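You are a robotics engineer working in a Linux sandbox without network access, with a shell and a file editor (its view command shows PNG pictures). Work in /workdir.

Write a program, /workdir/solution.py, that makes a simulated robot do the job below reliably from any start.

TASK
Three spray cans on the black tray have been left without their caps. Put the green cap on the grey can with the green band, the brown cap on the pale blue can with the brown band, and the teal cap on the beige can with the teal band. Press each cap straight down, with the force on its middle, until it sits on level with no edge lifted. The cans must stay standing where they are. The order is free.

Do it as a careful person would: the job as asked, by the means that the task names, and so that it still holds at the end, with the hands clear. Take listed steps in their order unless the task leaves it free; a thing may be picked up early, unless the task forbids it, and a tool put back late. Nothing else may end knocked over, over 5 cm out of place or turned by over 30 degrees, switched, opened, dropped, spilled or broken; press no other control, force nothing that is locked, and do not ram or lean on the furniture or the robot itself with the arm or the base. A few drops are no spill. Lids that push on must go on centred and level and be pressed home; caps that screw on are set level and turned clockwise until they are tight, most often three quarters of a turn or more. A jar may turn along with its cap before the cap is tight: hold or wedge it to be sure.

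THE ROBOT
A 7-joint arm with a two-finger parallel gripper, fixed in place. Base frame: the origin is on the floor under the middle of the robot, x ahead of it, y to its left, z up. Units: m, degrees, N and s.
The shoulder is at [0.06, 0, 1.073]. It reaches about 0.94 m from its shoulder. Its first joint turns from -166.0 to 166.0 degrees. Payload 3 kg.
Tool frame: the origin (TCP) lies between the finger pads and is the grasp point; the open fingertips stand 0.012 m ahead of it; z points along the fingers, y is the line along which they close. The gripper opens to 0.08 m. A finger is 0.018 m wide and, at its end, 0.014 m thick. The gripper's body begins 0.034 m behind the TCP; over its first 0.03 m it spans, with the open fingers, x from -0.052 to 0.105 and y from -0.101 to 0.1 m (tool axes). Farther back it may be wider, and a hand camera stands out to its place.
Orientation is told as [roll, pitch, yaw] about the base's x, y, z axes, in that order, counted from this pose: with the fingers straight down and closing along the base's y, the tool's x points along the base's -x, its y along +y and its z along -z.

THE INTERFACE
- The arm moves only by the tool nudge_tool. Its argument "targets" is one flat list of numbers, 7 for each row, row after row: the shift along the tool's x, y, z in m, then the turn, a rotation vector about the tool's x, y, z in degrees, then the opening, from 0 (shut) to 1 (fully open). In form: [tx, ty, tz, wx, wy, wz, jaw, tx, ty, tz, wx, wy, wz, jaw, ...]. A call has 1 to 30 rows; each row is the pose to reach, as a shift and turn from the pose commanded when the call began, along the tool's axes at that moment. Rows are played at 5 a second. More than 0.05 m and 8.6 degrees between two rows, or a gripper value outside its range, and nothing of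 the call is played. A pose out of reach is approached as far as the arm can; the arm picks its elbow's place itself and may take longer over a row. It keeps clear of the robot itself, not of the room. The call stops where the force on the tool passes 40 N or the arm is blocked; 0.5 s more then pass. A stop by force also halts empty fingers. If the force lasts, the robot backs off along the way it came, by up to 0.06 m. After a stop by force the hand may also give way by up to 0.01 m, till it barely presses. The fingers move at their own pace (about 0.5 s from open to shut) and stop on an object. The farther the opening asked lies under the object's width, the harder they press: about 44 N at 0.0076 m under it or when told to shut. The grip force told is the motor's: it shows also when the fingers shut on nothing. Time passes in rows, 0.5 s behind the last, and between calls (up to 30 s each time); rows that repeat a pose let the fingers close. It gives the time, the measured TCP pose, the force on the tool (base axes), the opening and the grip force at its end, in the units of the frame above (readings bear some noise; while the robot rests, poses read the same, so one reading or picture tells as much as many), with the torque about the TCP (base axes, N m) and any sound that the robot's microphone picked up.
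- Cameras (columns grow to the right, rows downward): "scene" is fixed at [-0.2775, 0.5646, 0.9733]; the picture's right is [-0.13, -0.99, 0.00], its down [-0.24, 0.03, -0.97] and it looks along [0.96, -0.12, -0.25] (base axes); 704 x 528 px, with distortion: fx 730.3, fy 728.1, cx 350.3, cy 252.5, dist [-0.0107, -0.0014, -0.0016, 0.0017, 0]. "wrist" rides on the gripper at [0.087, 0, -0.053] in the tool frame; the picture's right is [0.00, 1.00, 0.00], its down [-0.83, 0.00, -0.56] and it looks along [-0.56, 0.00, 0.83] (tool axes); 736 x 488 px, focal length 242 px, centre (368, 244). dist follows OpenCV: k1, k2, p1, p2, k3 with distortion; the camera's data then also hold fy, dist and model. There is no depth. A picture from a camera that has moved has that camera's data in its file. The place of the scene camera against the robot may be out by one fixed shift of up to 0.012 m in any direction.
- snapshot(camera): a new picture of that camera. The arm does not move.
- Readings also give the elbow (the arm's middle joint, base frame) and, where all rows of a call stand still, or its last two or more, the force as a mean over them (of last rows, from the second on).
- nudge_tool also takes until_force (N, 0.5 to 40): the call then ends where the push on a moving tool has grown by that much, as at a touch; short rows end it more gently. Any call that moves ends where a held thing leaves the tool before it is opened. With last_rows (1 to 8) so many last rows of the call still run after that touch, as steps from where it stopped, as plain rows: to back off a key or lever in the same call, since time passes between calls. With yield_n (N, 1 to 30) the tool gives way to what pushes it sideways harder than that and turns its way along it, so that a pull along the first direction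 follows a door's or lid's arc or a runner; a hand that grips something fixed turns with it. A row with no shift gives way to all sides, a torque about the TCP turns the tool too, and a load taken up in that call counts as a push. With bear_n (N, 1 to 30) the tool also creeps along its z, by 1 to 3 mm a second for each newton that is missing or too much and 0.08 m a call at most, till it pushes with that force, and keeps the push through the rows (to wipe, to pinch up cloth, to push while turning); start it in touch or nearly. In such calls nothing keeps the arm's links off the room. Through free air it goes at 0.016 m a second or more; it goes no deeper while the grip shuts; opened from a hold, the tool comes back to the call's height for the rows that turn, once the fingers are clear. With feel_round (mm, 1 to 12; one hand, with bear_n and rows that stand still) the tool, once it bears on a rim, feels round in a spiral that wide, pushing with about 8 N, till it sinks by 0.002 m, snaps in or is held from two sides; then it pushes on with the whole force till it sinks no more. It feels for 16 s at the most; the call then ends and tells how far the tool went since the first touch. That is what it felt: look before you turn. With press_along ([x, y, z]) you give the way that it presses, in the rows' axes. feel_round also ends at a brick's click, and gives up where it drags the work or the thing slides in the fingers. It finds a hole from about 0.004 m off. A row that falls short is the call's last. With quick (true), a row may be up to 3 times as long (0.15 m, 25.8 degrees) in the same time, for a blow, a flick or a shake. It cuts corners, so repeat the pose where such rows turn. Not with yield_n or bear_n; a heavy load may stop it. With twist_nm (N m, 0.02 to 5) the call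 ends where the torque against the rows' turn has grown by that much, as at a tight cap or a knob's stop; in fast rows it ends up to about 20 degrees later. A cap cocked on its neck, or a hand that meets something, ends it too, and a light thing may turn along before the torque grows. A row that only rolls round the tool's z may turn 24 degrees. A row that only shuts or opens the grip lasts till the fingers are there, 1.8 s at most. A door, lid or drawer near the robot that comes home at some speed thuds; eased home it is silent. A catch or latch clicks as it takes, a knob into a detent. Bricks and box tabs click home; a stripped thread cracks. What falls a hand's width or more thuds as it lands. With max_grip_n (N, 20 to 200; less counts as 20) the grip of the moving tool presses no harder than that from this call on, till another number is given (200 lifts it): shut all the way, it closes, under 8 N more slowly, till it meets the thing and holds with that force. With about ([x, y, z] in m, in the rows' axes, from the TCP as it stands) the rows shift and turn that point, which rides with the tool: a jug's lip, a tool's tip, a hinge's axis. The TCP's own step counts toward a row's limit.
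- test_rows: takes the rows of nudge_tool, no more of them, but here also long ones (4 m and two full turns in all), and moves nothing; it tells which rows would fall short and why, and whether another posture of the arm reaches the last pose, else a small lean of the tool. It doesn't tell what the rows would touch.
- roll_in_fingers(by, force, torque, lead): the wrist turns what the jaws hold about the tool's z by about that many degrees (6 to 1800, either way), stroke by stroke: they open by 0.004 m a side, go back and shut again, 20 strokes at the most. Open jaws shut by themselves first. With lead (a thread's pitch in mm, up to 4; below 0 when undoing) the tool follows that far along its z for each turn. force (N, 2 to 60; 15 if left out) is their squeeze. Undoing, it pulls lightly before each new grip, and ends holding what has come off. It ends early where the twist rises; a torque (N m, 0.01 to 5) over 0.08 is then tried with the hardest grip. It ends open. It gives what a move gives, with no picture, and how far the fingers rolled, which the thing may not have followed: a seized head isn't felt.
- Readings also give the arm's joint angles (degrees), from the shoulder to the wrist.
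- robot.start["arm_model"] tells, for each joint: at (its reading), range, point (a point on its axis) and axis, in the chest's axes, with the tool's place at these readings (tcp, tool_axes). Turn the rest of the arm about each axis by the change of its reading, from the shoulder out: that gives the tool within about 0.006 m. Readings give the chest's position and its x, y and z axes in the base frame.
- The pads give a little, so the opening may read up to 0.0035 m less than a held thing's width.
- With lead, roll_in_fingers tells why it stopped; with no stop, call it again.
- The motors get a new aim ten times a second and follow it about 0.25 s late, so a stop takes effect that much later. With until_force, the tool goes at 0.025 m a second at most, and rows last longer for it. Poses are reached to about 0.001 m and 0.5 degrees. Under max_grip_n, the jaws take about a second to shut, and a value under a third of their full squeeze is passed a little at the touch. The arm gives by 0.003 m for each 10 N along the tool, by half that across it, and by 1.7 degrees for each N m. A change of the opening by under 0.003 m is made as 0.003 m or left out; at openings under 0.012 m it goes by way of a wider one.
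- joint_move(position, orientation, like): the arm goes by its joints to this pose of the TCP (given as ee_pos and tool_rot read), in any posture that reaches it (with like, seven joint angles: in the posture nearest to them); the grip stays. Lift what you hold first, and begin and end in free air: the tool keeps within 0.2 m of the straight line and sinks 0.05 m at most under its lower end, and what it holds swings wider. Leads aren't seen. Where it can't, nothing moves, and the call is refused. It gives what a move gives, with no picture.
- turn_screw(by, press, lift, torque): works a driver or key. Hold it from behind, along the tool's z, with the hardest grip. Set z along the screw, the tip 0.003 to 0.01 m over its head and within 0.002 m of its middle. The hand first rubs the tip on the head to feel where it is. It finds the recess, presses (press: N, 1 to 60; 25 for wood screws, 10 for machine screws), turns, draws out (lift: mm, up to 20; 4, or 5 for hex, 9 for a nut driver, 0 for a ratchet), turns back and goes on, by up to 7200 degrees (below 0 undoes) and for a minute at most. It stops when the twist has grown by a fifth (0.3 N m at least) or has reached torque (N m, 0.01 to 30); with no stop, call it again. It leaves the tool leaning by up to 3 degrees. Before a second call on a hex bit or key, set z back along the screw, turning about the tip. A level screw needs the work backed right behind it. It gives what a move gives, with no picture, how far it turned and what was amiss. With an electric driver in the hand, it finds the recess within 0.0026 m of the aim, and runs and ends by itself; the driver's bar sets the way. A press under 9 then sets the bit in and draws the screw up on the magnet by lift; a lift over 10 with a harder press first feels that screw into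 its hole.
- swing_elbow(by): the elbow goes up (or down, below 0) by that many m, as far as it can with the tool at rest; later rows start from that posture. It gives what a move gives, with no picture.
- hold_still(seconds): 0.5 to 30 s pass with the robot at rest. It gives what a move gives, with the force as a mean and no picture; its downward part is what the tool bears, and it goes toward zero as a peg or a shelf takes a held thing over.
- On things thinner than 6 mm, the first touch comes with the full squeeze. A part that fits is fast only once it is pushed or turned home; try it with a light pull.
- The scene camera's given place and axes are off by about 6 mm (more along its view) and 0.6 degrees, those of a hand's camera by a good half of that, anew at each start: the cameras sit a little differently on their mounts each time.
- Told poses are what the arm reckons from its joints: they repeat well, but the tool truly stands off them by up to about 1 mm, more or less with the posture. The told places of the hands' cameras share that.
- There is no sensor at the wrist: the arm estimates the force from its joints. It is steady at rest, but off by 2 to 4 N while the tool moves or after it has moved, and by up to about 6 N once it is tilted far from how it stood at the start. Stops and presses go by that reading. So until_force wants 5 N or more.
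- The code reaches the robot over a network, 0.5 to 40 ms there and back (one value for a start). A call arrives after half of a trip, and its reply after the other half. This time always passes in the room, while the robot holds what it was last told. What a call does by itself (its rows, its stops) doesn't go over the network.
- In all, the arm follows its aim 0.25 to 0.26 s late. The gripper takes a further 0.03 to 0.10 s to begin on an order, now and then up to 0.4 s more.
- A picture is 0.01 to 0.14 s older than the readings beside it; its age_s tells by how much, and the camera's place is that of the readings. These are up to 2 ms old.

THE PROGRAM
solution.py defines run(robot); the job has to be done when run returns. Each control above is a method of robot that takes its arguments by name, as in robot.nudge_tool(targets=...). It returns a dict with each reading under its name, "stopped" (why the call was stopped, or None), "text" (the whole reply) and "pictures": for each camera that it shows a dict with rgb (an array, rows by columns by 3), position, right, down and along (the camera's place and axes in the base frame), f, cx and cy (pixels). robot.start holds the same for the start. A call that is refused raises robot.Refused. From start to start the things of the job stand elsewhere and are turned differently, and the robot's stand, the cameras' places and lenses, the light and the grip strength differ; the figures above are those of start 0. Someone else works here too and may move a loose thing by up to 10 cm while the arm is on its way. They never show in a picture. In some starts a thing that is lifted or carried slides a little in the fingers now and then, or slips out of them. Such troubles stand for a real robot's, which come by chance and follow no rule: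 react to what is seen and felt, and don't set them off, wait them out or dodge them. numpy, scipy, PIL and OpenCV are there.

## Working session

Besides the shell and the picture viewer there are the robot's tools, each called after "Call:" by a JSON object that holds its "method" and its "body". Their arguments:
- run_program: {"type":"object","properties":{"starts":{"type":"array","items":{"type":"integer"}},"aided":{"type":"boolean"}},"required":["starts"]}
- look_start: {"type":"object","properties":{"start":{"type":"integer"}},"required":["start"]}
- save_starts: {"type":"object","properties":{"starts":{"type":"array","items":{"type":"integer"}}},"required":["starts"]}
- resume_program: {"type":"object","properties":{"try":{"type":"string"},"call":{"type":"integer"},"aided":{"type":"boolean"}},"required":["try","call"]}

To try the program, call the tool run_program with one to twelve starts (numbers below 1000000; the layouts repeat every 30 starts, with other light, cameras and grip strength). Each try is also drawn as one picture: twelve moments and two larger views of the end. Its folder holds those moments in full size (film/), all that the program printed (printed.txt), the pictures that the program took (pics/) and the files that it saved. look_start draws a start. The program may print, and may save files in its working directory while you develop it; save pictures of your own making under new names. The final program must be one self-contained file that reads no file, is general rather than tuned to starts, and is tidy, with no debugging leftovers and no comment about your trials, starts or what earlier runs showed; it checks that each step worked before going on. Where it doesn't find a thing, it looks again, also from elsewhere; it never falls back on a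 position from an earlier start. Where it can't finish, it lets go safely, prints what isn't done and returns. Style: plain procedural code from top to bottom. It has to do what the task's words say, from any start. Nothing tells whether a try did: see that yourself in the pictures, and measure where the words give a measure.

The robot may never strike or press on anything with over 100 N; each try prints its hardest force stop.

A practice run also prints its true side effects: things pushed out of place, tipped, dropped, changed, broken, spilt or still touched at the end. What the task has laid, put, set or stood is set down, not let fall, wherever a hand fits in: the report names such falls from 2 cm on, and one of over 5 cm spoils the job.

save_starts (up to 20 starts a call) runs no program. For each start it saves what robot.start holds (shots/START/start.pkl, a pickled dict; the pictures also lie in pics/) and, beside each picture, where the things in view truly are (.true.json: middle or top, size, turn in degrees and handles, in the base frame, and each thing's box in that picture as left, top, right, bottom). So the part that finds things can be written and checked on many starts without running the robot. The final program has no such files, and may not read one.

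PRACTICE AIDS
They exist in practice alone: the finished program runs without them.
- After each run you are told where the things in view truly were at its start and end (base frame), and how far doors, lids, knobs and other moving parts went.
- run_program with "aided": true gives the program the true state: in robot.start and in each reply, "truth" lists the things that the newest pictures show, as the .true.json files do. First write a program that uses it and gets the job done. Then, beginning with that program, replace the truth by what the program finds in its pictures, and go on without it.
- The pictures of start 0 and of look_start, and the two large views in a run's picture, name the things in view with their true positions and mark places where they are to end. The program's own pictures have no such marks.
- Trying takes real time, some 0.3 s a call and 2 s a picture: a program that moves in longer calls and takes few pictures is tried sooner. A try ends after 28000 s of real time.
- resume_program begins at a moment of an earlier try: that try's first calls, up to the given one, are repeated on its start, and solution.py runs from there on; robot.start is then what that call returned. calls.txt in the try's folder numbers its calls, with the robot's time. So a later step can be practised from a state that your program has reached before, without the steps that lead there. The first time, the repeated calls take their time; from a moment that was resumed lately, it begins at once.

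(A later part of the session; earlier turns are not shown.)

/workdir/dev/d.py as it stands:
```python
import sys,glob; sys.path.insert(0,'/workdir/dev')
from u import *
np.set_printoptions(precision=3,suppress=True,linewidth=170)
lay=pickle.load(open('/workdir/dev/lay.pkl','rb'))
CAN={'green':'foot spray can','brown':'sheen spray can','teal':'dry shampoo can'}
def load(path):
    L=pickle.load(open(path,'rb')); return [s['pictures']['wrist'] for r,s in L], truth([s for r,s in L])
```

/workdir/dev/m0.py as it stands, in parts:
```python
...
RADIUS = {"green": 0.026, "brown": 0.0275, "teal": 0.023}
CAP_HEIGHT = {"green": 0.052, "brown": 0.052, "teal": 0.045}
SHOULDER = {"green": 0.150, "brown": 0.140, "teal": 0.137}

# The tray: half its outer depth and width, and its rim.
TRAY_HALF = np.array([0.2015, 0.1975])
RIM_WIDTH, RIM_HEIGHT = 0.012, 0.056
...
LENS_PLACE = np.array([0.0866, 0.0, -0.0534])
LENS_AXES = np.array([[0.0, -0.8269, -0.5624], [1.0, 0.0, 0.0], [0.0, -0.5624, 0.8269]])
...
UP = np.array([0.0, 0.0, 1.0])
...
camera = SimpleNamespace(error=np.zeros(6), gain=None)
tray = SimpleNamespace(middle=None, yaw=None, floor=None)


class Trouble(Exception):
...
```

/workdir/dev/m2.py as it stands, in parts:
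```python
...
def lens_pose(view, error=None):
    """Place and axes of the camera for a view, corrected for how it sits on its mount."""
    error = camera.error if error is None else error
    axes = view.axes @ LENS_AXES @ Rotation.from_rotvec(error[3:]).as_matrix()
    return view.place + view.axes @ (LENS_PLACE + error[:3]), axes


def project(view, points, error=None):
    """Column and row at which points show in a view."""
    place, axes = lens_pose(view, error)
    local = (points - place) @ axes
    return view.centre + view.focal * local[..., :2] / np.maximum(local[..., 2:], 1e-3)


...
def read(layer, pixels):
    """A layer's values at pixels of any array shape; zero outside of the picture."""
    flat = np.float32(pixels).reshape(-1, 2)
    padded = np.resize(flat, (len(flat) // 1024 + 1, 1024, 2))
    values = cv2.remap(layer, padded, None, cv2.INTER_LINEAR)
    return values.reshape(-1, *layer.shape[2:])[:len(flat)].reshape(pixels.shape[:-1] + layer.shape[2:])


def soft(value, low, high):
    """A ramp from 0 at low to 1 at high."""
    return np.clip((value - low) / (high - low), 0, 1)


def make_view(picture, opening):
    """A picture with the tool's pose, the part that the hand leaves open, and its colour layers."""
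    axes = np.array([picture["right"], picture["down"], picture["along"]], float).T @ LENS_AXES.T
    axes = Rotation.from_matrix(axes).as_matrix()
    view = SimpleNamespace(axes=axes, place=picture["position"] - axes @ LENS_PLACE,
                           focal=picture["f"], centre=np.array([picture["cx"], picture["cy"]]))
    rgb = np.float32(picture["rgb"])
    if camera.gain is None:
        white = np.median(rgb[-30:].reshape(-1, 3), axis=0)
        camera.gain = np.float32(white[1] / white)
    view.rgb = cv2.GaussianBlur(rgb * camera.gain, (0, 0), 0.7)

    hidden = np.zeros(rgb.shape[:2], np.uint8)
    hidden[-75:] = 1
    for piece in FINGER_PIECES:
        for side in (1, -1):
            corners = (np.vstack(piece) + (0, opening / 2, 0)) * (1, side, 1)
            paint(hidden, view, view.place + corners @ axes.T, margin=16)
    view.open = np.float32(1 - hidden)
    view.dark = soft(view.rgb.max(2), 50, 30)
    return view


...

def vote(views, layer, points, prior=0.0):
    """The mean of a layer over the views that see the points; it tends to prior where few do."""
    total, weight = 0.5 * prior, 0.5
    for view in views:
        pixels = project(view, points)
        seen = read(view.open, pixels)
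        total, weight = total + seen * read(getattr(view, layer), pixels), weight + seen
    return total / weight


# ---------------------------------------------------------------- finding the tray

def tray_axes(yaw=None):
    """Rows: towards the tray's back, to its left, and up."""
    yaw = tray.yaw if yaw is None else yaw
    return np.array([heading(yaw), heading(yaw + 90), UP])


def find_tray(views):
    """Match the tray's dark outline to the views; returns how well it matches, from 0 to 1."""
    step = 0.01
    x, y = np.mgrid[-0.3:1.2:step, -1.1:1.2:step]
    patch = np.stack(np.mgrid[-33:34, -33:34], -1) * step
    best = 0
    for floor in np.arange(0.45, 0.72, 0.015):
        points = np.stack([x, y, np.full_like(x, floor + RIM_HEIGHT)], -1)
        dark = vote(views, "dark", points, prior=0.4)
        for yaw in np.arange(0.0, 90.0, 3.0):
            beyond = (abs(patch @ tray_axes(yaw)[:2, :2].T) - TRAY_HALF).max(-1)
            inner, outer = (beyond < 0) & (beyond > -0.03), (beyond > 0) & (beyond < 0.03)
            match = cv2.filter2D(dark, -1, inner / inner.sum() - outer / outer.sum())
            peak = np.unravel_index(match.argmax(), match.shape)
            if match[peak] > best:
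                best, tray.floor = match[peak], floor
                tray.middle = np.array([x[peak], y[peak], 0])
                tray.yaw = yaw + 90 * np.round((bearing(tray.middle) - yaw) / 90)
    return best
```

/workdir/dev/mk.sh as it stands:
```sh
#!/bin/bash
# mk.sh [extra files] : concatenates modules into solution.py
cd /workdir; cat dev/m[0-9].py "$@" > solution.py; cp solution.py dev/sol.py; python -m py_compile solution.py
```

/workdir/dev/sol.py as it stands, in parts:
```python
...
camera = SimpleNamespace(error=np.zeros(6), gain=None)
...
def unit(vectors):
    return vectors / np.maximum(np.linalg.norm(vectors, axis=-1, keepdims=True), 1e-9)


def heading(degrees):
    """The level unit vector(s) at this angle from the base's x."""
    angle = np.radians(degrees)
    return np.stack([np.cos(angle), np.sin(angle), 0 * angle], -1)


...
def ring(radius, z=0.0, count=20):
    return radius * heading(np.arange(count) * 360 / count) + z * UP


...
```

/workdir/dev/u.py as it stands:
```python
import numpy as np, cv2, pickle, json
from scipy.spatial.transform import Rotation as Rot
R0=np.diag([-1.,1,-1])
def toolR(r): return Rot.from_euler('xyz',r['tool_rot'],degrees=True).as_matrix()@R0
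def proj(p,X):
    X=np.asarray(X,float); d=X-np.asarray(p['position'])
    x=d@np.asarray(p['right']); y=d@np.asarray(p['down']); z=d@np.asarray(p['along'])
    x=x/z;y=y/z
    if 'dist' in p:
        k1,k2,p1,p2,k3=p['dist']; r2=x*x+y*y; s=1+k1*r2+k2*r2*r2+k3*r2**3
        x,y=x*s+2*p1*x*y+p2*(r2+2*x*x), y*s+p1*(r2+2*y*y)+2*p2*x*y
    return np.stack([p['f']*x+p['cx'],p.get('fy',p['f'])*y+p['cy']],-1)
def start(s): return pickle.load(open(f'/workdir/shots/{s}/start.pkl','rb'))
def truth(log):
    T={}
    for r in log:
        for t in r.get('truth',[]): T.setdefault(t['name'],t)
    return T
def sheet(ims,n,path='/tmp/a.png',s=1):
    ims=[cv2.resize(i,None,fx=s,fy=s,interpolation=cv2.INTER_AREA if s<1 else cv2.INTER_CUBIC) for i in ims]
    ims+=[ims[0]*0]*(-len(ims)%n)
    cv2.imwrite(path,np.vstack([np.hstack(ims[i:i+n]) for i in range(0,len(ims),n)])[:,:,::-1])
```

Call:
{"method": "run_program", "body": {"starts": [31,48,53,50,59], "aided": true}}

```text
start 31: the program ran to its end; ended at 32 s after 25 calls; force stops 0; side effects: none; picture: runs/010_start31/film.png
truly, at the start (base frame, m): foot spray can middle [0.349, 0.678, 0.649], turned 65.0 degrees; sheen spray can middle [0.527, 0.539, 0.644], turned 125.0 degrees; dry shampoo can middle [0.361, 0.569, 0.643], turned 54.0 degrees; dry shampoo can button middle [0.361, 0.569, 0.727], slid to -0.0 (shut 0.0, open 0.003); sheen spray can button middle [0.527, 0.539, 0.73], slid to -0.0 (shut 0.0, open 0.003); foot spray can button middle [0.349, 0.678, 0.74], slid to -0.0 (shut 0.0, open 0.003); dry shampoo can cap middle [0.499, 0.612, 0.588], turned 45.0 degrees; toothbrush middle [0.353, 0.727, 0.664], turned 12.0 degrees; toothbrush middle [0.323, 0.74, 0.664], turned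 -60.0 degrees; dental floss box middle [0.262, 0.661, 0.583], turned 47.0 degrees; toothbrush middle [0.375, 0.751, 0.664], turned 85.0 degrees; foam cleanser bottle pump middle [0.588, 0.721, 0.731], slid to -0.0 (shut 0.0, open 0.014); foot spray can cap middle [0.559, 0.657, 0.592], turned 45.0 degrees; toothbrush middle [0.326, 0.772, 0.664], turned -131.0 degrees; sun lotion bottle flip lid middle [0.549, 0.764, 0.747], turned to -0.0 degrees (shut 0.0, open 150.0); sheen spray can cap middle [0.625, 0.603, 0.592], turned 45.0 degrees
truly, at the end (base frame, m): foot spray can middle [0.349, 0.678, 0.649], turned 65.0 degrees; sheen spray can middle [0.527, 0.539, 0.644], turned 125.0 degrees; dry shampoo can middle [0.361, 0.569, 0.643], turned 54.0 degrees; foot spray can button middle [0.349, 0.678, 0.74], slid to -0.0 (shut 0.0, open 0.003); dry shampoo can button middle [0.361, 0.569, 0.727], slid to -0.0 (shut 0.0, open 0.003); sheen spray can button middle [0.527, 0.539, 0.73], slid to -0.0 (shut 0.0, open 0.003); sun lotion bottle flip lid middle [0.549, 0.764, 0.747], turned to -0.0 degrees (shut 0.0, open 150.0); setting spray can cap middle [0.505, 0.797, 0.719], turned 5.0 degrees; foam cleanser bottle pump middle [0.588, 0.721, 0.731], slid to -0.0 (shut 0.0, open 0.014); toothbrush middle [0.353, 0.727, 0.664], turned 12.0 degrees; toothbrush middle [0.375, 0.751, 0.664], turned 85.0 degrees; face mist bottle spray button middle [0.401, 0.818, 0.724], slid to -0.0 (shut 0.0, open 0.005); toothbrush middle [0.323, 0.74, 0.664], turned -60.0 degrees; toothbrush middle [0.358, 0.779, 0.664], turned 157.0 degrees; toothbrush middle [0.326, 0.772, 0.664], turned -131.0 degrees; coffee scrub tube middle [0.454, 0.786, 0.663], turned 80.0 degrees
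truly, parts that move: dry shampoo can button slides from 0 (shut) to 3 (open) mm: -0 at the start, -0 to -0 on the way, -0 at the end; sheen spray can button slides from 0 (shut) to 3 (open) mm: -0 at the start, -0 to -0 on the way, -0 at the end; foot spray can button slides from 0 (shut) to 3 (open) mm: -0 at the start, -0 to -0 on the way, -0 at the end; foam cleanser bottle pump slides from 0 (shut) to 14 (open) mm: -0 at the start, -0 to -0 on the way, -0 at the end; sun lotion bottle flip lid turns from 0 (shut) to 150 (open) degrees: -0 at the start, -0 to -0 on the way, -0 at the end; face mist bottle spray button slides from 0 (shut) to 5 (open) mm: -0 at the start, -0 to -0 on the way, -0 at the end; body oil spray spray button slides from 0 (shut) to 5 (open) mm: -0 at the start, -0 to -0 on the way, -0 at the end; leave-in spray spray button slides from 0 (shut) to 5 (open) mm: -0 at the start, -0 to -0 on the way, -0 at the end
0.24668019 namespace(middle=array([0.47, 0.66, 0.  ]), yaw=np.float64(45.0), floor=np.float64(0.5550000000000002))
0.27042767 namespace(middle=array([0.48, 0.68, 0.  ]), yaw=np.float64(45.0), floor=np.float64(0.5550000000000002))

start 48: the program ran to its end; ended at 33 s after 25 calls; force stops 0; side effects: none; picture: runs/010_start48/film.png
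truly, at the start (base frame, m): foot spray can middle [0.385, 0.61, 0.649], turned -126.0 degrees; sheen spray can middle [0.59, 0.498, 0.644], turned 173.0 degrees; dry shampoo can middle [0.465, 0.541, 0.643], turned -113.0 degrees; dry shampoo can button middle [0.465, 0.541, 0.727], slid to -0.0 (shut 0.0, open 0.003); sheen spray can button middle [0.59, 0.498, 0.73], slid to -0.0 (shut 0.0, open 0.003); foot spray can button middle [0.385, 0.61, 0.74], slid to -0.0 (shut 0.0, open 0.003); toothbrush middle [0.388, 0.692, 0.664], turned 12.0 degrees; dry shampoo can cap middle [0.534, 0.576, 0.588], turned 45.0 degrees; foam cleanser bottle pump middle [0.623, 0.686, 0.731], slid to -0.0 (shut 0.0, open 0.014)
truly, at the end (base frame, m): foot spray can middle [0.385, 0.61, 0.649], turned -126.0 degrees; sheen spray can middle [0.59, 0.498, 0.644], turned 173.0 degrees; dry shampoo can middle [0.465, 0.541, 0.643], turned -113.0 degrees; foot spray can button middle [0.385, 0.61, 0.74], slid to -0.0 (shut 0.0, open 0.003); dry shampoo can button middle [0.465, 0.541, 0.727], slid to -0.0 (shut 0.0, open 0.003); sun lotion bottle flip lid middle [0.585, 0.729, 0.747], turned to -0.0 degrees (shut 0.0, open 150.0); setting spray can cap middle [0.54, 0.761, 0.719], turned 5.0 degrees; foam cleanser bottle pump middle [0.623, 0.686, 0.731], slid to -0.0 (shut 0.0, open 0.014); sheen spray can button middle [0.59, 0.498, 0.73], slid to -0.0 (shut 0.0, open 0.003); toothbrush middle [0.388, 0.692, 0.664], turned 12.0 degrees; face mist bottle spray button middle [0.437, 0.783, 0.724], slid to -0.0 (shut 0.0, open 0.005); toothbrush middle [0.41, 0.716, 0.664], turned 85.0 degrees; toothbrush middle [0.358, 0.705, 0.664], turned -60.0 degrees; toothbrush middle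 [0.393, 0.744, 0.664], turned 157.0 degrees; coffee scrub tube middle [0.489, 0.751, 0.663], turned 80.0 degrees; toothbrush middle [0.361, 0.737, 0.664], turned -131.0 degrees
truly, parts that move: dry shampoo can button slides from 0 (shut) to 3 (open) mm: -0 at the start, -0 to -0 on the way, -0 at the end; sheen spray can button slides from 0 (shut) to 3 (open) mm: -0 at the start, -0 to -0 on the way, -0 at the end; foot spray can button slides from 0 (shut) to 3 (open) mm: -0 at the start, -0 to -0 on the way, -0 at the end; foam cleanser bottle pump slides from 0 (shut) to 14 (open) mm: -0 at the start, -0 to -0 on the way, -0 at the end; sun lotion bottle flip lid turns from 0 (shut) to 150 (open) degrees: -0 at the start, -0 to -0 on the way, -0 at the end; face mist bottle spray button slides from 0 (shut) to 5 (open) mm: -0 at the start, -0 to -0 on the way, -0 at the end; body oil spray spray button slides from 0 (shut) to 5 (open) mm: -0 at the start, -0 to -0 on the way, -0 at the end; leave-in spray spray button slides from 0 (shut) to 5 (open) mm: -0 at the start, -0 to -0 on the way, -0 at the end
0.22277431 namespace(middle=array([0.51, 0.64, 0.  ]), yaw=np.float64(45.0), floor=np.float64(0.54))
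0.29549623 namespace(middle=array([0.52, 0.65, 0.  ]), yaw=np.float64(45.0), floor=np.float64(0.5550000000000002))

start 53: the program ran to its end; ended at 33 s after 25 calls; force stops 0; side effects: none; picture: runs/010_start53/film.png
truly, at the start (base frame, m): foot spray can middle [0.709, 0.181, 0.649], turned 169.0 degrees; sheen spray can middle [0.693, 0.014, 0.644], turned -69.0 degrees; dry shampoo can middle [0.682, 0.1, 0.643], turned -111.0 degrees; rinsing cup middle [0.322, 0.734, 0.868], turned 0.0 degrees; foot spray can button middle [0.709, 0.181, 0.74], slid to -0.0 (shut 0.0, open 0.003)
truly, at the end (base frame, m): foot spray can middle [0.709, 0.181, 0.649], turned 169.0 degrees; sheen spray can middle [0.693, 0.014, 0.644], turned -69.0 degrees; dry shampoo can middle [0.682, 0.1, 0.643], turned -111.0 degrees; foot spray can button middle [0.709, 0.181, 0.74], slid to -0.0 (shut 0.0, open 0.003); dry shampoo can button middle [0.682, 0.1, 0.727], slid to -0.0 (shut 0.0, open 0.003); sun lotion bottle flip lid middle [0.929, 0.152, 0.747], turned to -0.0 degrees (shut 0.0, open 150.0); sheen spray can button middle [0.693, 0.014, 0.73], slid to -0.0 (shut 0.0, open 0.003); setting spray can cap middle [0.92, 0.206, 0.719], turned -40.0 degrees; foam cleanser bottle pump middle [0.925, 0.095, 0.731], slid to -0.0 (shut 0.0, open 0.014); toothbrush middle [0.764, 0.264, 0.664], turned -33.0 degrees; toothbrush middle [0.796, 0.266, 0.664], turned 40.0 degrees; face mist bottle spray button middle [0.862, 0.295, 0.724], slid to -0.0 (shut 0.0, open 0.005); toothbrush middle [0.751, 0.295, 0.664], turned -105.0 degrees; toothbrush middle [0.804, 0.298, 0.664], turned 112.0 degrees; toothbrush middle [0.776, 0.316, 0.664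], turned -176.0 degrees; coffee scrub tube middle [0.877, 0.235, 0.663], turned 35.0 degrees
truly, parts that move: foot spray can button slides from 0 (shut) to 3 (open) mm: -0 at the start, -0 to -0 on the way, -0 at the end; basin tap lever turns from 0 (shut) to 26 (open) degrees: -0 at the start, -0 to -0 on the way, -0 at the end; basin tap heat collar turns from -45 (shut) to 45 (open) degrees: 0 at the start, 0 to 0 on the way, 0 at the end; dry shampoo can button slides from 0 (shut) to 3 (open) mm: -0 at the start, -0 to -0 on the way, -0 at the end; sheen spray can button slides from 0 (shut) to 3 (open) mm: -0 at the start, -0 to -0 on the way, -0 at the end; sun lotion bottle flip lid turns from 0 (shut) to 150 (open) degrees: -0 at the start, -0 to -0 on the way, -0 at the end; face mist bottle spray button slides from 0 (shut) to 5 (open) mm: -0 at the start, -0 to -0 on the way, -0 at the end; foam cleanser bottle pump slides from 0 (shut) to 14 (open) mm: -0 at the start, -0 to -0 on the way, -0 at the end
0.32004488 namespace(middle=array([0.8 , 0.14, 0.  ]), yaw=np.float64(0.0), floor=np.float64(0.5550000000000002))
0.33470362 namespace(middle=array([0.82, 0.14, 0.  ]), yaw=np.float64(0.0), floor=np.float64(0.5550000000000002))

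start 50: the program ran to its end; ended at 33 s after 25 calls; force stops 0; side effects: none; picture: runs/010_start50/film.png
truly, at the start (base frame, m): foot spray can middle [0.279, 0.678, 0.649], turned 65.0 degrees; sheen spray can middle [0.465, 0.536, 0.644], turned 115.0 degrees; dry shampoo can middle [0.311, 0.568, 0.643], turned -107.0 degrees; dry shampoo can button middle [0.311, 0.568, 0.727], slid to -0.0 (shut 0.0, open 0.003); foot spray can button middle [0.279, 0.678, 0.74], slid to -0.0 (shut 0.0, open 0.003); sheen spray can button middle [0.465, 0.536, 0.73], slid to -0.0 (shut 0.0, open 0.003)
truly, at the end (base frame, m): foot spray can middle [0.279, 0.678, 0.649], turned 65.0 degrees; sheen spray can middle [0.465, 0.536, 0.644], turned 115.0 degrees; dry shampoo can middle [0.311, 0.568, 0.643], turned -107.0 degrees; foot spray can button middle [0.279, 0.678, 0.74], slid to -0.0 (shut 0.0, open 0.003); dry shampoo can button middle [0.311, 0.568, 0.727], slid to -0.0 (shut 0.0, open 0.003); sun lotion bottle flip lid middle [0.479, 0.764, 0.747], turned to -0.0 degrees (shut 0.0, open 150.0); sheen spray can button middle [0.465, 0.536, 0.73], slid to -0.0 (shut 0.0, open 0.003); setting spray can cap middle [0.434, 0.797, 0.719], turned 5.0 degrees; foam cleanser bottle pump middle [0.517, 0.721, 0.731], slid to -0.0 (shut 0.0, open 0.014); toothbrush middle [0.282, 0.727, 0.664], turned 12.0 degrees; face mist bottle spray button middle [0.331, 0.818, 0.724], slid to -0.0 (shut 0.0, open 0.005); toothbrush middle [0.304, 0.751, 0.664], turned 85.0 degrees; toothbrush middle [0.252, 0.74, 0.664], turned -60.0 degrees; toothbrush middle [0.287, 0.779, 0.664], turned 157.0 degrees; coffee scrub tube middle [0.383, 0.786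, 0.663], turned 80.0 degrees; toothbrush middle [0.255, 0.772, 0.664], turned -131.0 degrees
truly, parts that move: dry shampoo can button slides from 0 (shut) to 3 (open) mm: -0 at the start, -0 to -0 on the way, -0 at the end; foot spray can button slides from 0 (shut) to 3 (open) mm: -0 at the start, -0 to -0 on the way, -0 at the end; sheen spray can button slides from 0 (shut) to 3 (open) mm: -0 at the start, -0 to -0 on the way, -0 at the end; sun lotion bottle flip lid turns from 0 (shut) to 150 (open) degrees: -0 at the start, -0 to -0 on the way, -0 at the end; face mist bottle spray button slides from 0 (shut) to 5 (open) mm: -0 at the start, -0 to -0 on the way, -0 at the end; foam cleanser bottle pump slides from 0 (shut) to 14 (open) mm: -0 at the start, -0 to -0 on the way, -0 at the end; body oil spray spray button slides from 0 (shut) to 5 (open) mm: -0 at the start, -0 to -0 on the way, -0 at the end; leave-in spray spray button slides from 0 (shut) to 5 (open) mm: -0 at the start, -0 to -0 on the way, -0 at the end
0.2643244 namespace(middle=array([0.38, 0.65, 0.  ]), yaw=np.float64(45.0), floor=np.float64(0.49500000000000005))
0.30588403 namespace(middle=array([0.41, 0.68, 0.  ]), yaw=np.float64(45.0), floor=np.float64(0.5550000000000002))

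start 59: the program ran to its end; ended at 31 s after 25 calls; force stops 0; side effects: none; picture: runs/010_start59/film.png
truly, at the start (base frame, m): foot spray can middle [0.375, 0.689, 0.649], turned 13.0 degrees; sheen spray can middle [0.449, 0.527, 0.644], turned 145.0 degrees; dry shampoo can middle [0.341, 0.612, 0.643], turned -20.0 degrees; sheen spray can button middle [0.449, 0.527, 0.73], slid to -0.0 (shut 0.0, open 0.003); dry shampoo can button middle [0.341, 0.612, 0.727], slid to -0.0 (shut 0.0, open 0.003); foot spray can button middle [0.375, 0.689, 0.74], slid to -0.0 (shut 0.0, open 0.003)
truly, at the end (base frame, m): foot spray can middle [0.375, 0.689, 0.649], turned 13.0 degrees; sheen spray can middle [0.449, 0.527, 0.644], turned 145.0 degrees; dry shampoo can middle [0.341, 0.612, 0.643], turned -20.0 degrees; foot spray can button middle [0.375, 0.689, 0.74], slid to -0.0 (shut 0.0, open 0.003); dry shampoo can button middle [0.341, 0.612, 0.727], slid to -0.0 (shut 0.0, open 0.003); sun lotion bottle flip lid middle [0.514, 0.8, 0.747], turned to -0.0 degrees (shut 0.0, open 150.0); sheen spray can button middle [0.449, 0.527, 0.73], slid to -0.0 (shut 0.0, open 0.003); setting spray can cap middle [0.469, 0.832, 0.719], turned 5.0 degrees; foam cleanser bottle pump middle [0.552, 0.756, 0.731], slid to -0.0 (shut 0.0, open 0.014); toothbrush middle [0.318, 0.762, 0.664], turned 12.0 degrees; face mist bottle spray button middle [0.366, 0.853, 0.724], slid to -0.0 (shut 0.0, open 0.005); toothbrush middle [0.339, 0.787, 0.664], turned 85.0 degrees; toothbrush middle [0.287, 0.775, 0.664], turned -60.0 degrees; toothbrush middle [0.322, 0.815, 0.664], turned 157.0 degrees; toothbrush middle [0.29, 0.807, 0.664],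 turned -131.0 degrees; coffee scrub tube middle [0.418, 0.821, 0.663], turned 80.0 degrees
truly, parts that move: sheen spray can button slides from 0 (shut) to 3 (open) mm: -0 at the start, -0 to -0 on the way, -0 at the end; dry shampoo can button slides from 0 (shut) to 3 (open) mm: -0 at the start, -0 to -0 on the way, -0 at the end; foot spray can button slides from 0 (shut) to 3 (open) mm: -0 at the start, -0 to -0 on the way, -0 at the end; sun lotion bottle flip lid turns from 0 (shut) to 150 (open) degrees: -0 at the start, -0 to -0 on the way, -0 at the end; face mist bottle spray button slides from 0 (shut) to 5 (open) mm: -0 at the start, -0 to -0 on the way, -0 at the end; foam cleanser bottle pump slides from 0 (shut) to 14 (open) mm: -0 at the start, -0 to -0 on the way, -0 at the end; body oil spray spray button slides from 0 (shut) to 5 (open) mm: -0 at the start, -0 to -0 on the way, -0 at the end; leave-in spray spray button slides from 0 (shut) to 5 (open) mm: -0 at the start, -0 to -0 on the way, -0 at the end
0.24486788 namespace(middle=array([0.4 , 0.67, 0.  ]), yaw=np.float64(45.0), floor=np.float64(0.465))
0.30865744 namespace(middle=array([0.44, 0.71, 0.  ]), yaw=np.float64(45.0), floor=np.float64(0.5700000000000001))
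```

```bash
cd /workdir; cat >> dev/d.py <<'E'
import sol as S
SETS={int(p.split('start')[1].split('/')[0]):p for p in sorted(glob.glob('/workdir/runs/008_*/log.pkl')+glob.glob('/workdir/runs/010_*/log.pkl')) if not('008_start18' in p or '008_start19' in p)}
def views(k):
    P,T=load(SETS[k]); S.camera.gain=None; S.camera.error=np.zeros(6)
    return [S.make_view(p,.08) for p in P],T
def true_tray(k):
    a,t,_=lay[k%30]; t=t+(0,.008*(a==0),0); return a,t,t+S.heading(a)*.0365+S.heading(a+90)*.0595
E
python - <<'E'
import re
s=open('/workdir/dev/m2.py').read()
s=s.replace("""    view.dark = soft(view.rgb.max(2), 50, 30)
""","""    red, green, blue = cv2.split(view.rgb)
    view.value = view.rgb.max(2)
    view.dark = soft(view.value, 50, 30)
    scale = view.value + 10
    view.green = soft((green - np.maximum(red, blue)) / scale, 0.2, 0.35)
    view.teal = soft((np.minimum(green, blue) - red) / scale, 0.16, 0.28)
    view.brown = (soft(np.minimum(red - blue, 2.5 * (red - green)) / scale, 0.1, 0.2)
                  * soft((red - green) / scale, 0.4, 0.3))
""")
open('/workdir/dev/m2.py','w').write(s)
E
dev/mk.sh; python -c "
import sys,time; sys.path.insert(0,'dev')
from d import *
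ims=[]
for k,i in ((0,9),(13,8),(48,7),(59,9)):
    V,T=views(k); v=V[i]
    ims+=[np.uint8(np.clip(v.rgb*2,0,255))[:420,110:630],np.uint8(np.dstack([v.brown,v.green,v.teal])*200+55*(1-v.dark[...,None]))[:420,110:630]]
sheet(ims,4,s=.9)
"
```

```text
(no output)
```

View /tmp/a.png

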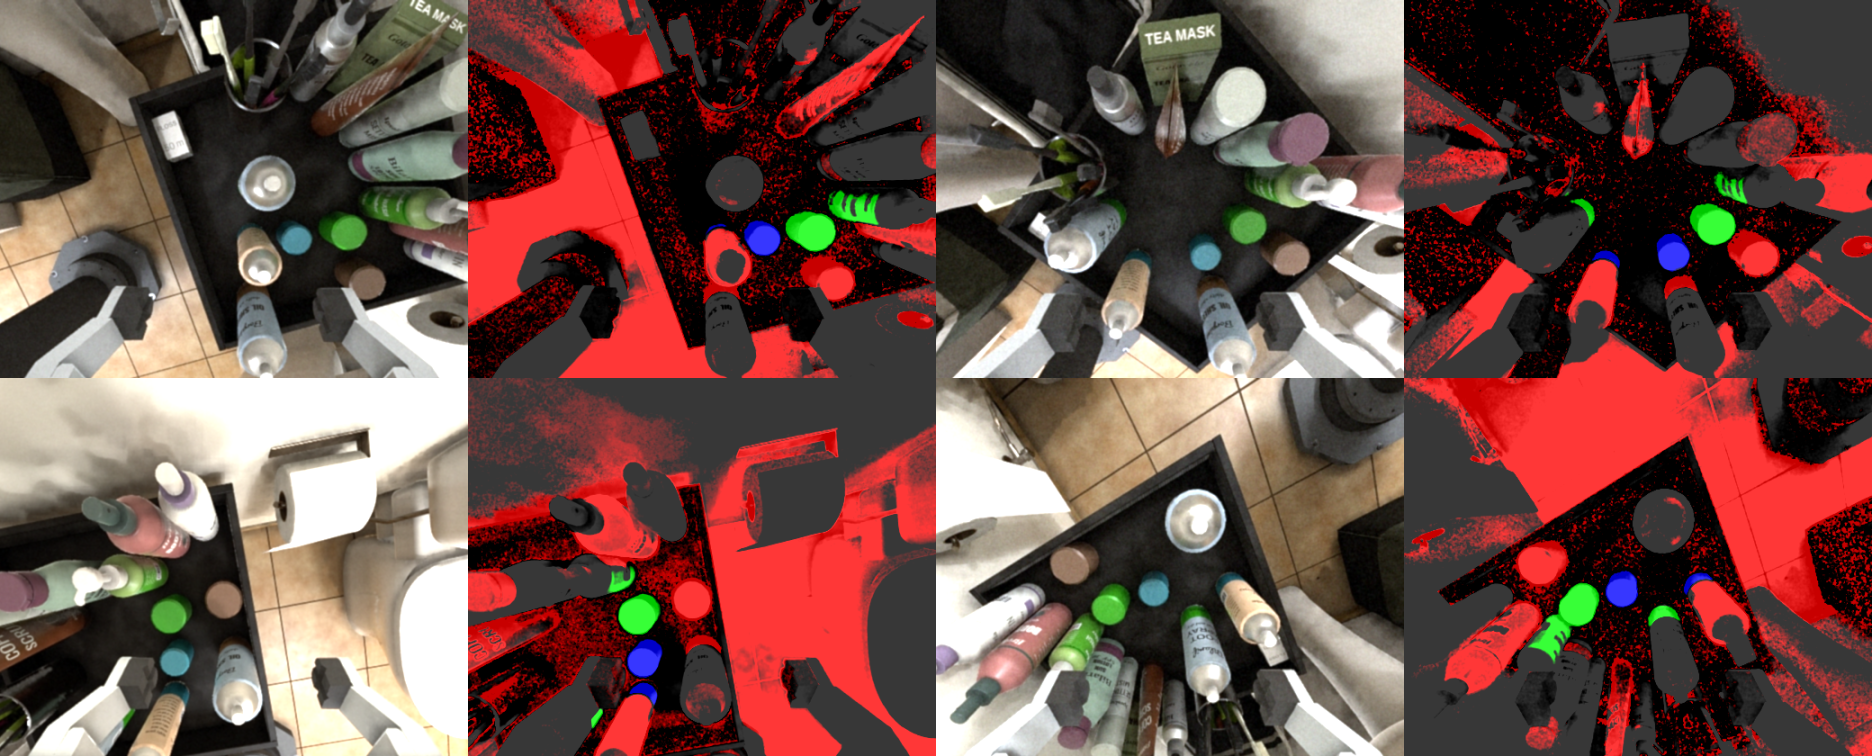

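```bash
cd /workdir; python - <<'E'
s=open('/workdir/dev/m2.py').read()
i=s.index('    red, green, blue = cv2.split'); j=s.index('    return view')
s=s[:i]+'''    red, green, blue = cv2.split(view.rgb)
    view.value = view.rgb.max(2)
    view.lit = soft(view.value, 30, 50)
    scale = view.value + 10
    view.green = soft((green - np.maximum(red, blue)) / scale, 0.2, 0.35)
    view.teal = soft((np.minimum(green, blue) - red) / scale, 0.16, 0.28)
    view.brown = (soft(np.minimum(red - blue, 2.5 * (red - green)) / scale, 0.13, 0.22)
                  * soft((red - green) / scale, 0.35, 0.27))
    view.bluish = view.lit * soft((blue - red) / scale, -0.02, 0.05) * soft((green - blue) / scale, 0.06, 0.0)
'''+s[j:]
i=s.index('def vote('); j=s.index('# ---------------------------------------------------------------- finding the tray')
s=s[:i]+'''def vote(views, layers, points, prior=0.0):
    """The mean product of layers over the views that see the points; prior where none does."""
    total, weight = 0.5 * prior, 0.5
    for view in views:
        pixels = project(view, points)
        seen = read(view.open, pixels)
        total = total + seen * np.prod([read(getattr(view, layer), pixels) for layer in layers], 0)
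        weight = weight + seen
    return total / weight


'''+s[j:]
s=s.replace('dark = vote(views, "dark", points, prior=0.4)','dark = 1 - vote(views, ["lit"], points, prior=0.6)')
open('/workdir/dev/m2.py','w').write(s)
s=open('/workdir/dev/m0.py').read()
s=s.replace('''SHOULDER = {"green": 0.150, "brown": 0.140, "teal": 0.137}
''','''SHOULDER = {"green": 0.150, "brown": 0.140, "teal": 0.137}
CAN_COLOUR = {"green": "bluish", "brown": "bluish", "teal": "brown"}
''')
s=s.replace('''tray = SimpleNamespace(middle=None, yaw=None, floor=None)
''','''tray = SimpleNamespace(middle=None, yaw=None, floor=None)
GRID = 0.003
''')
open('/workdir/dev/m0.py','w').write(s)
E
cat > dev/m3.py <<'E'
# ---------------------------------------------------------------- finding caps and cans

def tray_grid(margin=0.0):
    """Level points over the tray and a margin, in rows towards its back and columns to its left."""
    back, left = (np.arange(-half, half, GRID) for half in TRAY_HALF + margin)
    return tray.middle + np.stack(np.meshgrid(back, left, indexing="ij"), -1) @ tray_axes()[:2]


def round_mean(values, outer, inner=-1.0):
    """For each cell of a grid, the mean over a disc or ring about it."""
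    distance = np.hypot(*np.mgrid[-15:16, -15:16]) * GRID
    kernel = (distance > inner) & (distance <= outer)
    return cv2.filter2D(values, -1, kernel / kernel.sum())


def best_place(score, radius):
    """The best place for a round thing inside the rim, and its score."""
    grid = tray_grid()
    inside = (abs((grid - tray.middle) @ tray_axes()[:2].T) < TRAY_HALF - radius).all(-1)
    peak = np.unravel_index(np.argmax(score * inside), score.shape)
    return grid[peak], score[peak]


def cap_score(views, name):
    """How much each place looks like a lit disc of the cap's colour with free air above."""
    radius, top = RADIUS[name], tray_grid() + (tray.floor + CAP_HEIGHT[name]) * UP
    colour = vote(views, [name, "lit"], top)
    disc = round_mean(colour, radius - 0.003) - round_mean(colour, radius + 0.01, radius + 0.003)
    above = round_mean(vote(views, ["lit"], top + 0.07 * UP, prior=1.0), 0.01)
    return np.maximum(disc, 0) * soft(above, 0.9, 0.7)


def can_score(views, name):
    """How much each place looks like the can: its band, its body and its lit top."""
    radius, foot = RADIUS[name], tray_grid() + tray.floor * UP
    band, body, weight = 0.0, 0.0, 1.0
    for view in views:
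        towards = unit(lens_pose(view)[0] - foot)
        front = foot + radius * unit(towards * (1, 1, 0))
        pixels = project(view, front + 0.022 * UP)
        seen = read(view.open, pixels) * soft(towards[..., 2], 0.98, 0.93)
        band = band + seen * read(getattr(view, name), pixels)
        for height in (0.06, 0.08, 0.1):
            colour = read(getattr(view, CAN_COLOUR[name]), project(view, front + height * UP))
            body = body + seen * colour / 3
        weight = weight + seen
    lit = vote(views, ["lit"], foot + SHOULDER[name] * UP)
    top = round_mean(lit, radius - 0.002)
    outline = top - round_mean(lit, radius + 0.01, radius + 0.003)
    return (np.sqrt(round_mean(band * body / weight ** 2, 0.01))
            * soft(top, 0.6, 0.95) * soft(outline, 0.0, 0.4))


# ---------------------------------------------------------------- measuring by edges

def find_edges(view, points, outward, window):
    """Search along each way outward from points for a step from lit to dark.

    Returns which points have one, its pixels, and the ways as seen in the picture.
    """
    pixels = project(view, points)
    along = unit(project(view, points + 0.001 * np.cross(outward[:, 1], outward[:, 0])) - pixels)
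    normals = along[:, ::-1] * (1, -1)
    normals *= np.sign(np.sum(normals * (project(view, points + 0.001 * outward[:, 0]) - pixels), 1))[:, None]
    steps = np.arange(-window - 2, window + 2.1, 0.5)
    lines = pixels[:, None] + steps[:, None] * normals[:, None]
    profile = read(view.value, lines)
    fall = profile[:, :-4] - profile[:, 4:]
    rows, peak = np.arange(len(points)), fall[:, 2:-2].argmax(1) + 2
    before, at, after = (fall[rows, peak + k] for k in (-1, 0, 1))
    offset = steps[peak + 2] + 0.25 * (after - before) / np.maximum(2 * at - before - after, 1e-3)
    good = ((at > 12) & (at >= np.maximum(before, after)) & (profile[rows, peak + 6] < 45)
            & (read(view.open, lines).min(1) > 0.99))
    return good, pixels + offset[:, None] * normals, normals


def cap_outline(view, name, foot):
    """Points on the edge of a standing cap's top, each with its way outward and its surface's other axis."""
    outward = ring(1.0, count=40)
    points = (RADIUS[name] - 0.001) * outward + (CAP_HEIGHT[name] - 0.001) * UP
    return points, np.stack([outward, 0 * outward + UP], 1)


def can_outline(view, name, foot):
    """The same for the sides of a can and the far edge of its shoulder."""
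    radius, towards = RADIUS[name], (lens_pose(view)[0] - foot) * (1, 1, 0)
    outward = ring(1.0, count=40)
    outward = outward[outward @ towards < radius]
    points, ways = radius * outward + SHOULDER[name] * UP, np.stack([outward, 0 * outward + UP], 1)
    if np.linalg.norm(towards) > 3 * radius:
        spread = np.degrees(np.arccos(radius / np.linalg.norm(towards)))
        sides = heading(np.degrees(np.arctan2(towards[1], towards[0])) + np.repeat([spread, -spread], 12))
        heights = np.tile(np.linspace(0.06, SHOULDER[name] - 0.005, 12), 2)
        points = np.vstack([points, radius * sides + heights[:, None] * UP])
        ways = np.vstack([ways, np.stack([sides, np.cross(sides, UP)], 1)])
    return points, ways


def rim_outline(view, name, foot):
    """The same for those outer edges of the tray's rim that the camera sees from within."""
    points, ways = [np.zeros((0, 3))], [np.zeros((0, 2, 3))]
    for axis in (0, 1):
        for outward in (tray_axes()[axis], -tray_axes()[axis]):
            if (lens_pose(view)[0] - foot) @ outward < TRAY_HALF[axis]:
                line = np.outer(np.linspace(-0.18, 0.18, 20), tray_axes()[1 - axis])
                points.append(line + TRAY_HALF[axis] * outward + RIM_HEIGHT * UP)
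                ways.append(np.tile([-outward, UP], (20, 1, 1)))
    return np.vstack(points), np.vstack(ways)


def fit_outlines(views, things, calibrate=False, windows=(4, 2, 2)):
    """Shift things, given as (outline, name, place), till their outlines lie on the views' edges.

    With calibrate, the camera's error and the tray's height and turn are fitted along with them.
    Returns, for each thing, the share of its outline that has an edge.
    """
    count = len(things)
    for window in windows:
        found, shown = [], np.zeros(count)
        for view in views:
            for index, (outline, name, place) in enumerate(things):
                foot = place + tray.floor * UP
                offsets, ways = outline(view, name, foot)
                good, pixels, normals = find_edges(view, foot + offsets, ways, window)
                shown[index] += np.sum(read(view.open, project(view, foot + offsets)) > 0.99)
                found += [(index, foot + offsets[k] - view.place, view.axes, (pixels[k] - view.centre) / view.focal,
                           normals[k] * view.focal, np.cross(UP, offsets[k]) * (outline is rim_outline))
                          for k in np.flatnonzero(good)]
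        if not found:
            return shown * 0
        which, rays, axes, seen, normals, turning = map(np.array, zip(*found))

        def misses(values):
            shifts, swell = values[:3 * count].reshape(count, 3)[which, :2], values[2:3 * count:3]
            floor, turn, *error = values[3 * count:] if calibrate else np.zeros(8)
            error = camera.error + error
            moved = rays + np.c_[shifts, np.full(len(rays), floor)] + turn * turning
            local = np.einsum("ni,nij->nj", moved, axes) - LENS_PLACE - error[:3]
            local = local @ LENS_AXES @ Rotation.from_rotvec(error[3:]).as_matrix()
            pixels = np.sum((local[:, :2] / local[:, 2:] - seen) * normals, 1) + 1000 * swell[which]
            return np.r_[pixels, 1000 * swell, 20 * values, error * np.repeat([150, 75], 3)]

        start = np.zeros(3 * count + 8 * calibrate)
        values = optimize.least_squares(misses, start, loss="cauchy", f_scale=window / 4, x_scale=0.001).x
        for index, (_, _, place) in enumerate(things):
            place[:2] += values[3 * index:3 * index + 2]
        if calibrate:
            tray.floor += values[-8]
            tray.yaw += np.degrees(values[-7])
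            camera.error = camera.error + values[-6:]
    fit_outlines.dbg = (values[2:3*count:3]*1000, misses(values)[:len(which)], which)
    return np.bincount(which, abs(misses(values)[:len(which)]) < 1, count) / np.maximum(shown, 20)


E
cat > dev/t1.py <<'E'
from d import *
import time
def second(score,place,rad):
    g=S.tray_grid(); far=np.linalg.norm(g-place,axis=-1)>.035
    return S.best_place(score*far,rad)[1]
def truths(T):
    return {n:np.array(T[c+' cap']['centre'])*[1,1,0] for n,c in CAN.items()},{n:np.array(T[c]['centre'])*[1,1,0] for n,c in CAN.items()}
def survey(k,verbose=True):
    V,T=views(k); tc,tn=truths(T); t0=time.time()
    S.find_tray(V[:5]); f0=S.tray.floor
    S.fit_outlines(V,[(S.rim_outline,None,S.tray.middle)],True,(14,8,4)); f1=S.tray.floor
    caps,cans,txt={},{},''
    for n in S.NAMES:
        for fn,dst,tr in((S.cap_score,caps,tc),(S.can_score,cans,tn)):
            sc=fn(V,n); dst[n],s=S.best_place(sc,S.RADIUS[n]); txt+=' %.2f/%.2f(%d)'%(s,second(sc,tr[n],S.RADIUS[n]),np.linalg.norm(dst[n]-tr[n])*1000)
    th=[(S.rim_outline,None,S.tray.middle)]+[(S.cap_outline,n,caps[n]) for n in S.NAMES]+[(S.can_outline,n,cans[n]) for n in S.NAMES]
    sh=S.fit_outlines(V,th,True,(6,3,2))
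    if verbose:
        print(k,'floor %.3f %.3f %.4f'%(f0,f1,S.tray.floor),txt,'%.0fs'%(time.time()-t0))
        print('   err',np.round([np.linalg.norm(a[n]-b[n])*1000 for a,b in((caps,tc),(cans,tn)) for n in S.NAMES],1),'share',sh.round(2),'cam',(S.camera.error*1000).round(1),'tray',((S.tray.middle-true_tray(k)[2])[:2]*1000).round(),round(S.tray.yaw,1))
    return V,T,caps,cans
if __name__=='__main__':
    for k in map(int,sys.argv[1:]) if sys.argv[1:] else SETS: survey(k)
    print(S.fit_outlines.dbg[0])
E
dev/mk.sh; cd dev; python t1.py
```

```text
Traceback (most recent call last):
  File "/workdir/dev/t1.py", line 23, in <module>
    for k in map(int,sys.argv[1:]) if sys.argv[1:] else SETS: survey(k)
                                                              ~~~~~~^^^
  File "/workdir/dev/t1.py", line 10, in survey
    S.find_tray(V[:5]); f0=S.tray.floor
    ~~~~~~~~~~~^^^^^^^
  File "/workdir/dev/sol.py", line 351, in find_tray
    dark = 1 - vote(views, ["lit"], points, prior=0.6)
               ~~~~^^^^^^^^^^^^^^^^^^^^^^^^^^^^^^^^^^^
  File "/workdir/dev/sol.py", line 330, in vote
    total = total + seen * np.prod([read(getattr(view, layer), pixels) for layer in layers], 0)
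                                         ~~~~~~~^^^^^^^^^^^^^
AttributeError: 'types.SimpleNamespace' object has no attribute 'lit'
```

```bash
cd /workdir; python - <<'E'
s=open('/workdir/dev/m2.py').read()
i=s.index('    view.bluish'); i=s.index('\n',i)+1
j=s.rindex('    return view\n')
s=s[:i]+s[j:]
open('/workdir/dev/m2.py','w').write(s)
E
grep -c "def make_view" dev/m2.py; dev/mk.sh; cd dev; python t1.py
```

```text
1
0 floor 0.465 0.530 0.5645  0.46/0.13(6) nan/nan(303) 0.50/0.21(11) nan/nan(287) 0.55/0.08(3) nan/nan(163) 2s
   err [  0.8   0.5   0.8 288.3 267.7 145.8] share [0.01 0.77 0.79 0.79 0.04 0.02 0.03] cam [ 3.2  0.7 -3.2  1.9 -6.4 -6.9] tray [  4. -28.] 45.8
13 floor 0.465 0.552 0.5593  0.30/0.14(18) nan/nan(265) 0.38/0.24(11) nan/nan(142) 0.34/0.07(12) nan/nan(249) 2s
   err [  3.9   2.4   2.3 254.3 135.7 233.3] share [0.   0.13 0.22 0.11 0.01 0.01 0.02] cam [ 2.5 -1.7 -5.2 11.5  1.1  7. ] tray [ -5. -53.] 43.9
14 floor 0.555 0.558 0.5625  0.75/0.19(3) nan/nan(233) 0.88/0.20(1) nan/nan(185) 0.87/0.14(1) nan/nan(210) 2s
   err [  0.8   1.4   0.9 229.9 188.9 218.1] share [0.42 0.68 0.78 0.8  0.05 0.02 0.02] cam [ 4.5  3.1 -5.9 -1.  -0.9  0.8] tray [-3.  1.] 45.0
2 floor 0.555 0.559 0.5635  0.77/0.17(1) nan/nan(307) 0.86/0.19(2) nan/nan(179) 0.88/0.15(0) nan/nan(213) 2s
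   err [  1.1   2.    1.3 316.7 180.2 221.8] share [0.45 0.72 0.81 0.86 0.03 0.03 0.02] cam [ 4.  -2.3 -4.6 -3.3 -4.1  1.9] tray [-3.  1.] 45.0
23 floor 0.570 0.555 0.5630  0.72/0.19(2) nan/nan(231) 0.81/0.21(2) nan/nan(227) 0.84/0.04(1) nan/nan(105) 2s
   err [  2.    2.1   1.9 238.8 227.1 108.2] share [0.45 0.68 0.76 0.75 0.02 0.03 0.03] cam [-0.5  0.5  1.2  7.4 -0.5 -8.5] tray [-3.  2.] 0.1
26 floor 0.555 0.561 0.5635  0.84/0.16(1) nan/nan(274) 0.87/0.13(2) nan/nan(216) 0.88/0.03(1) nan/nan(160) 2s
   err [  1.5   1.9   1.8 275.9 213.4 168.8] share [0.44 0.8  0.81 0.77 0.   0.   0.03] cam [-4.5 -3.1 -0.9 -2.7  0.3  0.5] tray [-2.  2.] 0.0
5 floor 0.540 0.566 0.5636  0.85/0.18(4) nan/nan(282) 0.89/0.13(1) nan/nan(214) 0.76/0.12(4) nan/nan(204) 2s
   err [  2.    2.1   1.9 284.7 218.2 198. ] share [0.29 0.83 0.85 0.73 0.07 0.03 0.09] cam [-2.  -1.2 -2.7 -5.  -4.2  2.3] tray [-27. -27.] 44.9
8 floor 0.555 0.557 0.5625  0.80/0.15(0) nan/nan(307) 0.86/0.15(1) nan/nan(188) 0.88/0.08(1) nan/nan(230) 2s
   err [  0.6   0.3   0.3 308.8 191.7 230.7] share [0.47 0.73 0.79 0.76 0.03 0.03 0.03] cam [ 1.5  4.4 -2.4 -3.   4.1  4.9] tray [-0.  2.] -0.1
31 floor 0.555 0.565 0.5656  0.81/0.11(0) nan/nan(275) 0.86/0.11(0) nan/nan(337) 0.87/0.04(1) nan/nan(190) 2s
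   err [  0.6   0.3   1.3 279.2 337.2 185. ] share [0.44 0.84 0.78 0.75 0.03 0.02 0.01] cam [-1.2  1.6 -1.  -1.8 -0.2  6.9] tray [-1.  0.] 45.0
48 floor 0.555 0.565 0.5665  0.78/0.14(0) nan/nan(278) 0.83/0.15(1) nan/nan(225) 0.84/0.08(0) nan/nan(184) 2s
   err [  0.1   0.3   0.1 284.6 226.6 189.5] share [0.47 0.74 0.76 0.7  0.02 0.03 0.02] cam [ 3.1 -0.1 -9.1  4.8 -5.   2.4] tray [-1.  1.] 44.9
50 floor 0.555 0.565 0.5635  0.80/0.12(1) nan/nan(308) 0.87/0.19(0) nan/nan(345) 0.86/0.03(2) nan/nan(187) 2s
   err [  1.1   1.    1.  316.9 350.1 174.8] share [0.42 0.8  0.84 0.77 0.01 0.05 0.  ] cam [ 2.2 -0.8 -1.4 -2.3  0.3 -3.6] tray [-1.  1.] 45.0
53 floor 0.555 0.568 0.5659  0.76/0.13(0) nan/nan(254) 0.84/0.15(0) nan/nan(58) 0.85/0.03(1) nan/nan(168) 2s
   err [  0.5   0.4   0.1 254.5  62.7 170.7] share [0.46 0.73 0.81 0.76 0.01 0.01 0.02] cam [ 1.1  1.9 -0.2 -7.5 -6.9  2.2] tray [-0.  2.] 0.1
59 floor 0.570 0.568 0.5659  0.77/0.14(1) nan/nan(239) 0.87/0.18(3) nan/nan(312) 0.83/0.06(1) nan/nan(157) 2s
   err [  1.7   1.3   0.8 239.4 314.3 162.7] share [0.41 0.69 0.74 0.76 0.04 0.03 0.08] cam [ 1.2 -3.9  0.9  4.7  7.8  2.6] tray [-2.  1.] 45.2
[0.721 0.386 0.351 0.381 0.03  0.078 0.429]/workdir/dev/sol.py:355: RuntimeWarning: invalid value encountered in sqrt
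  return (np.sqrt(round_mean(band * body / weight ** 2, 0.01))
```

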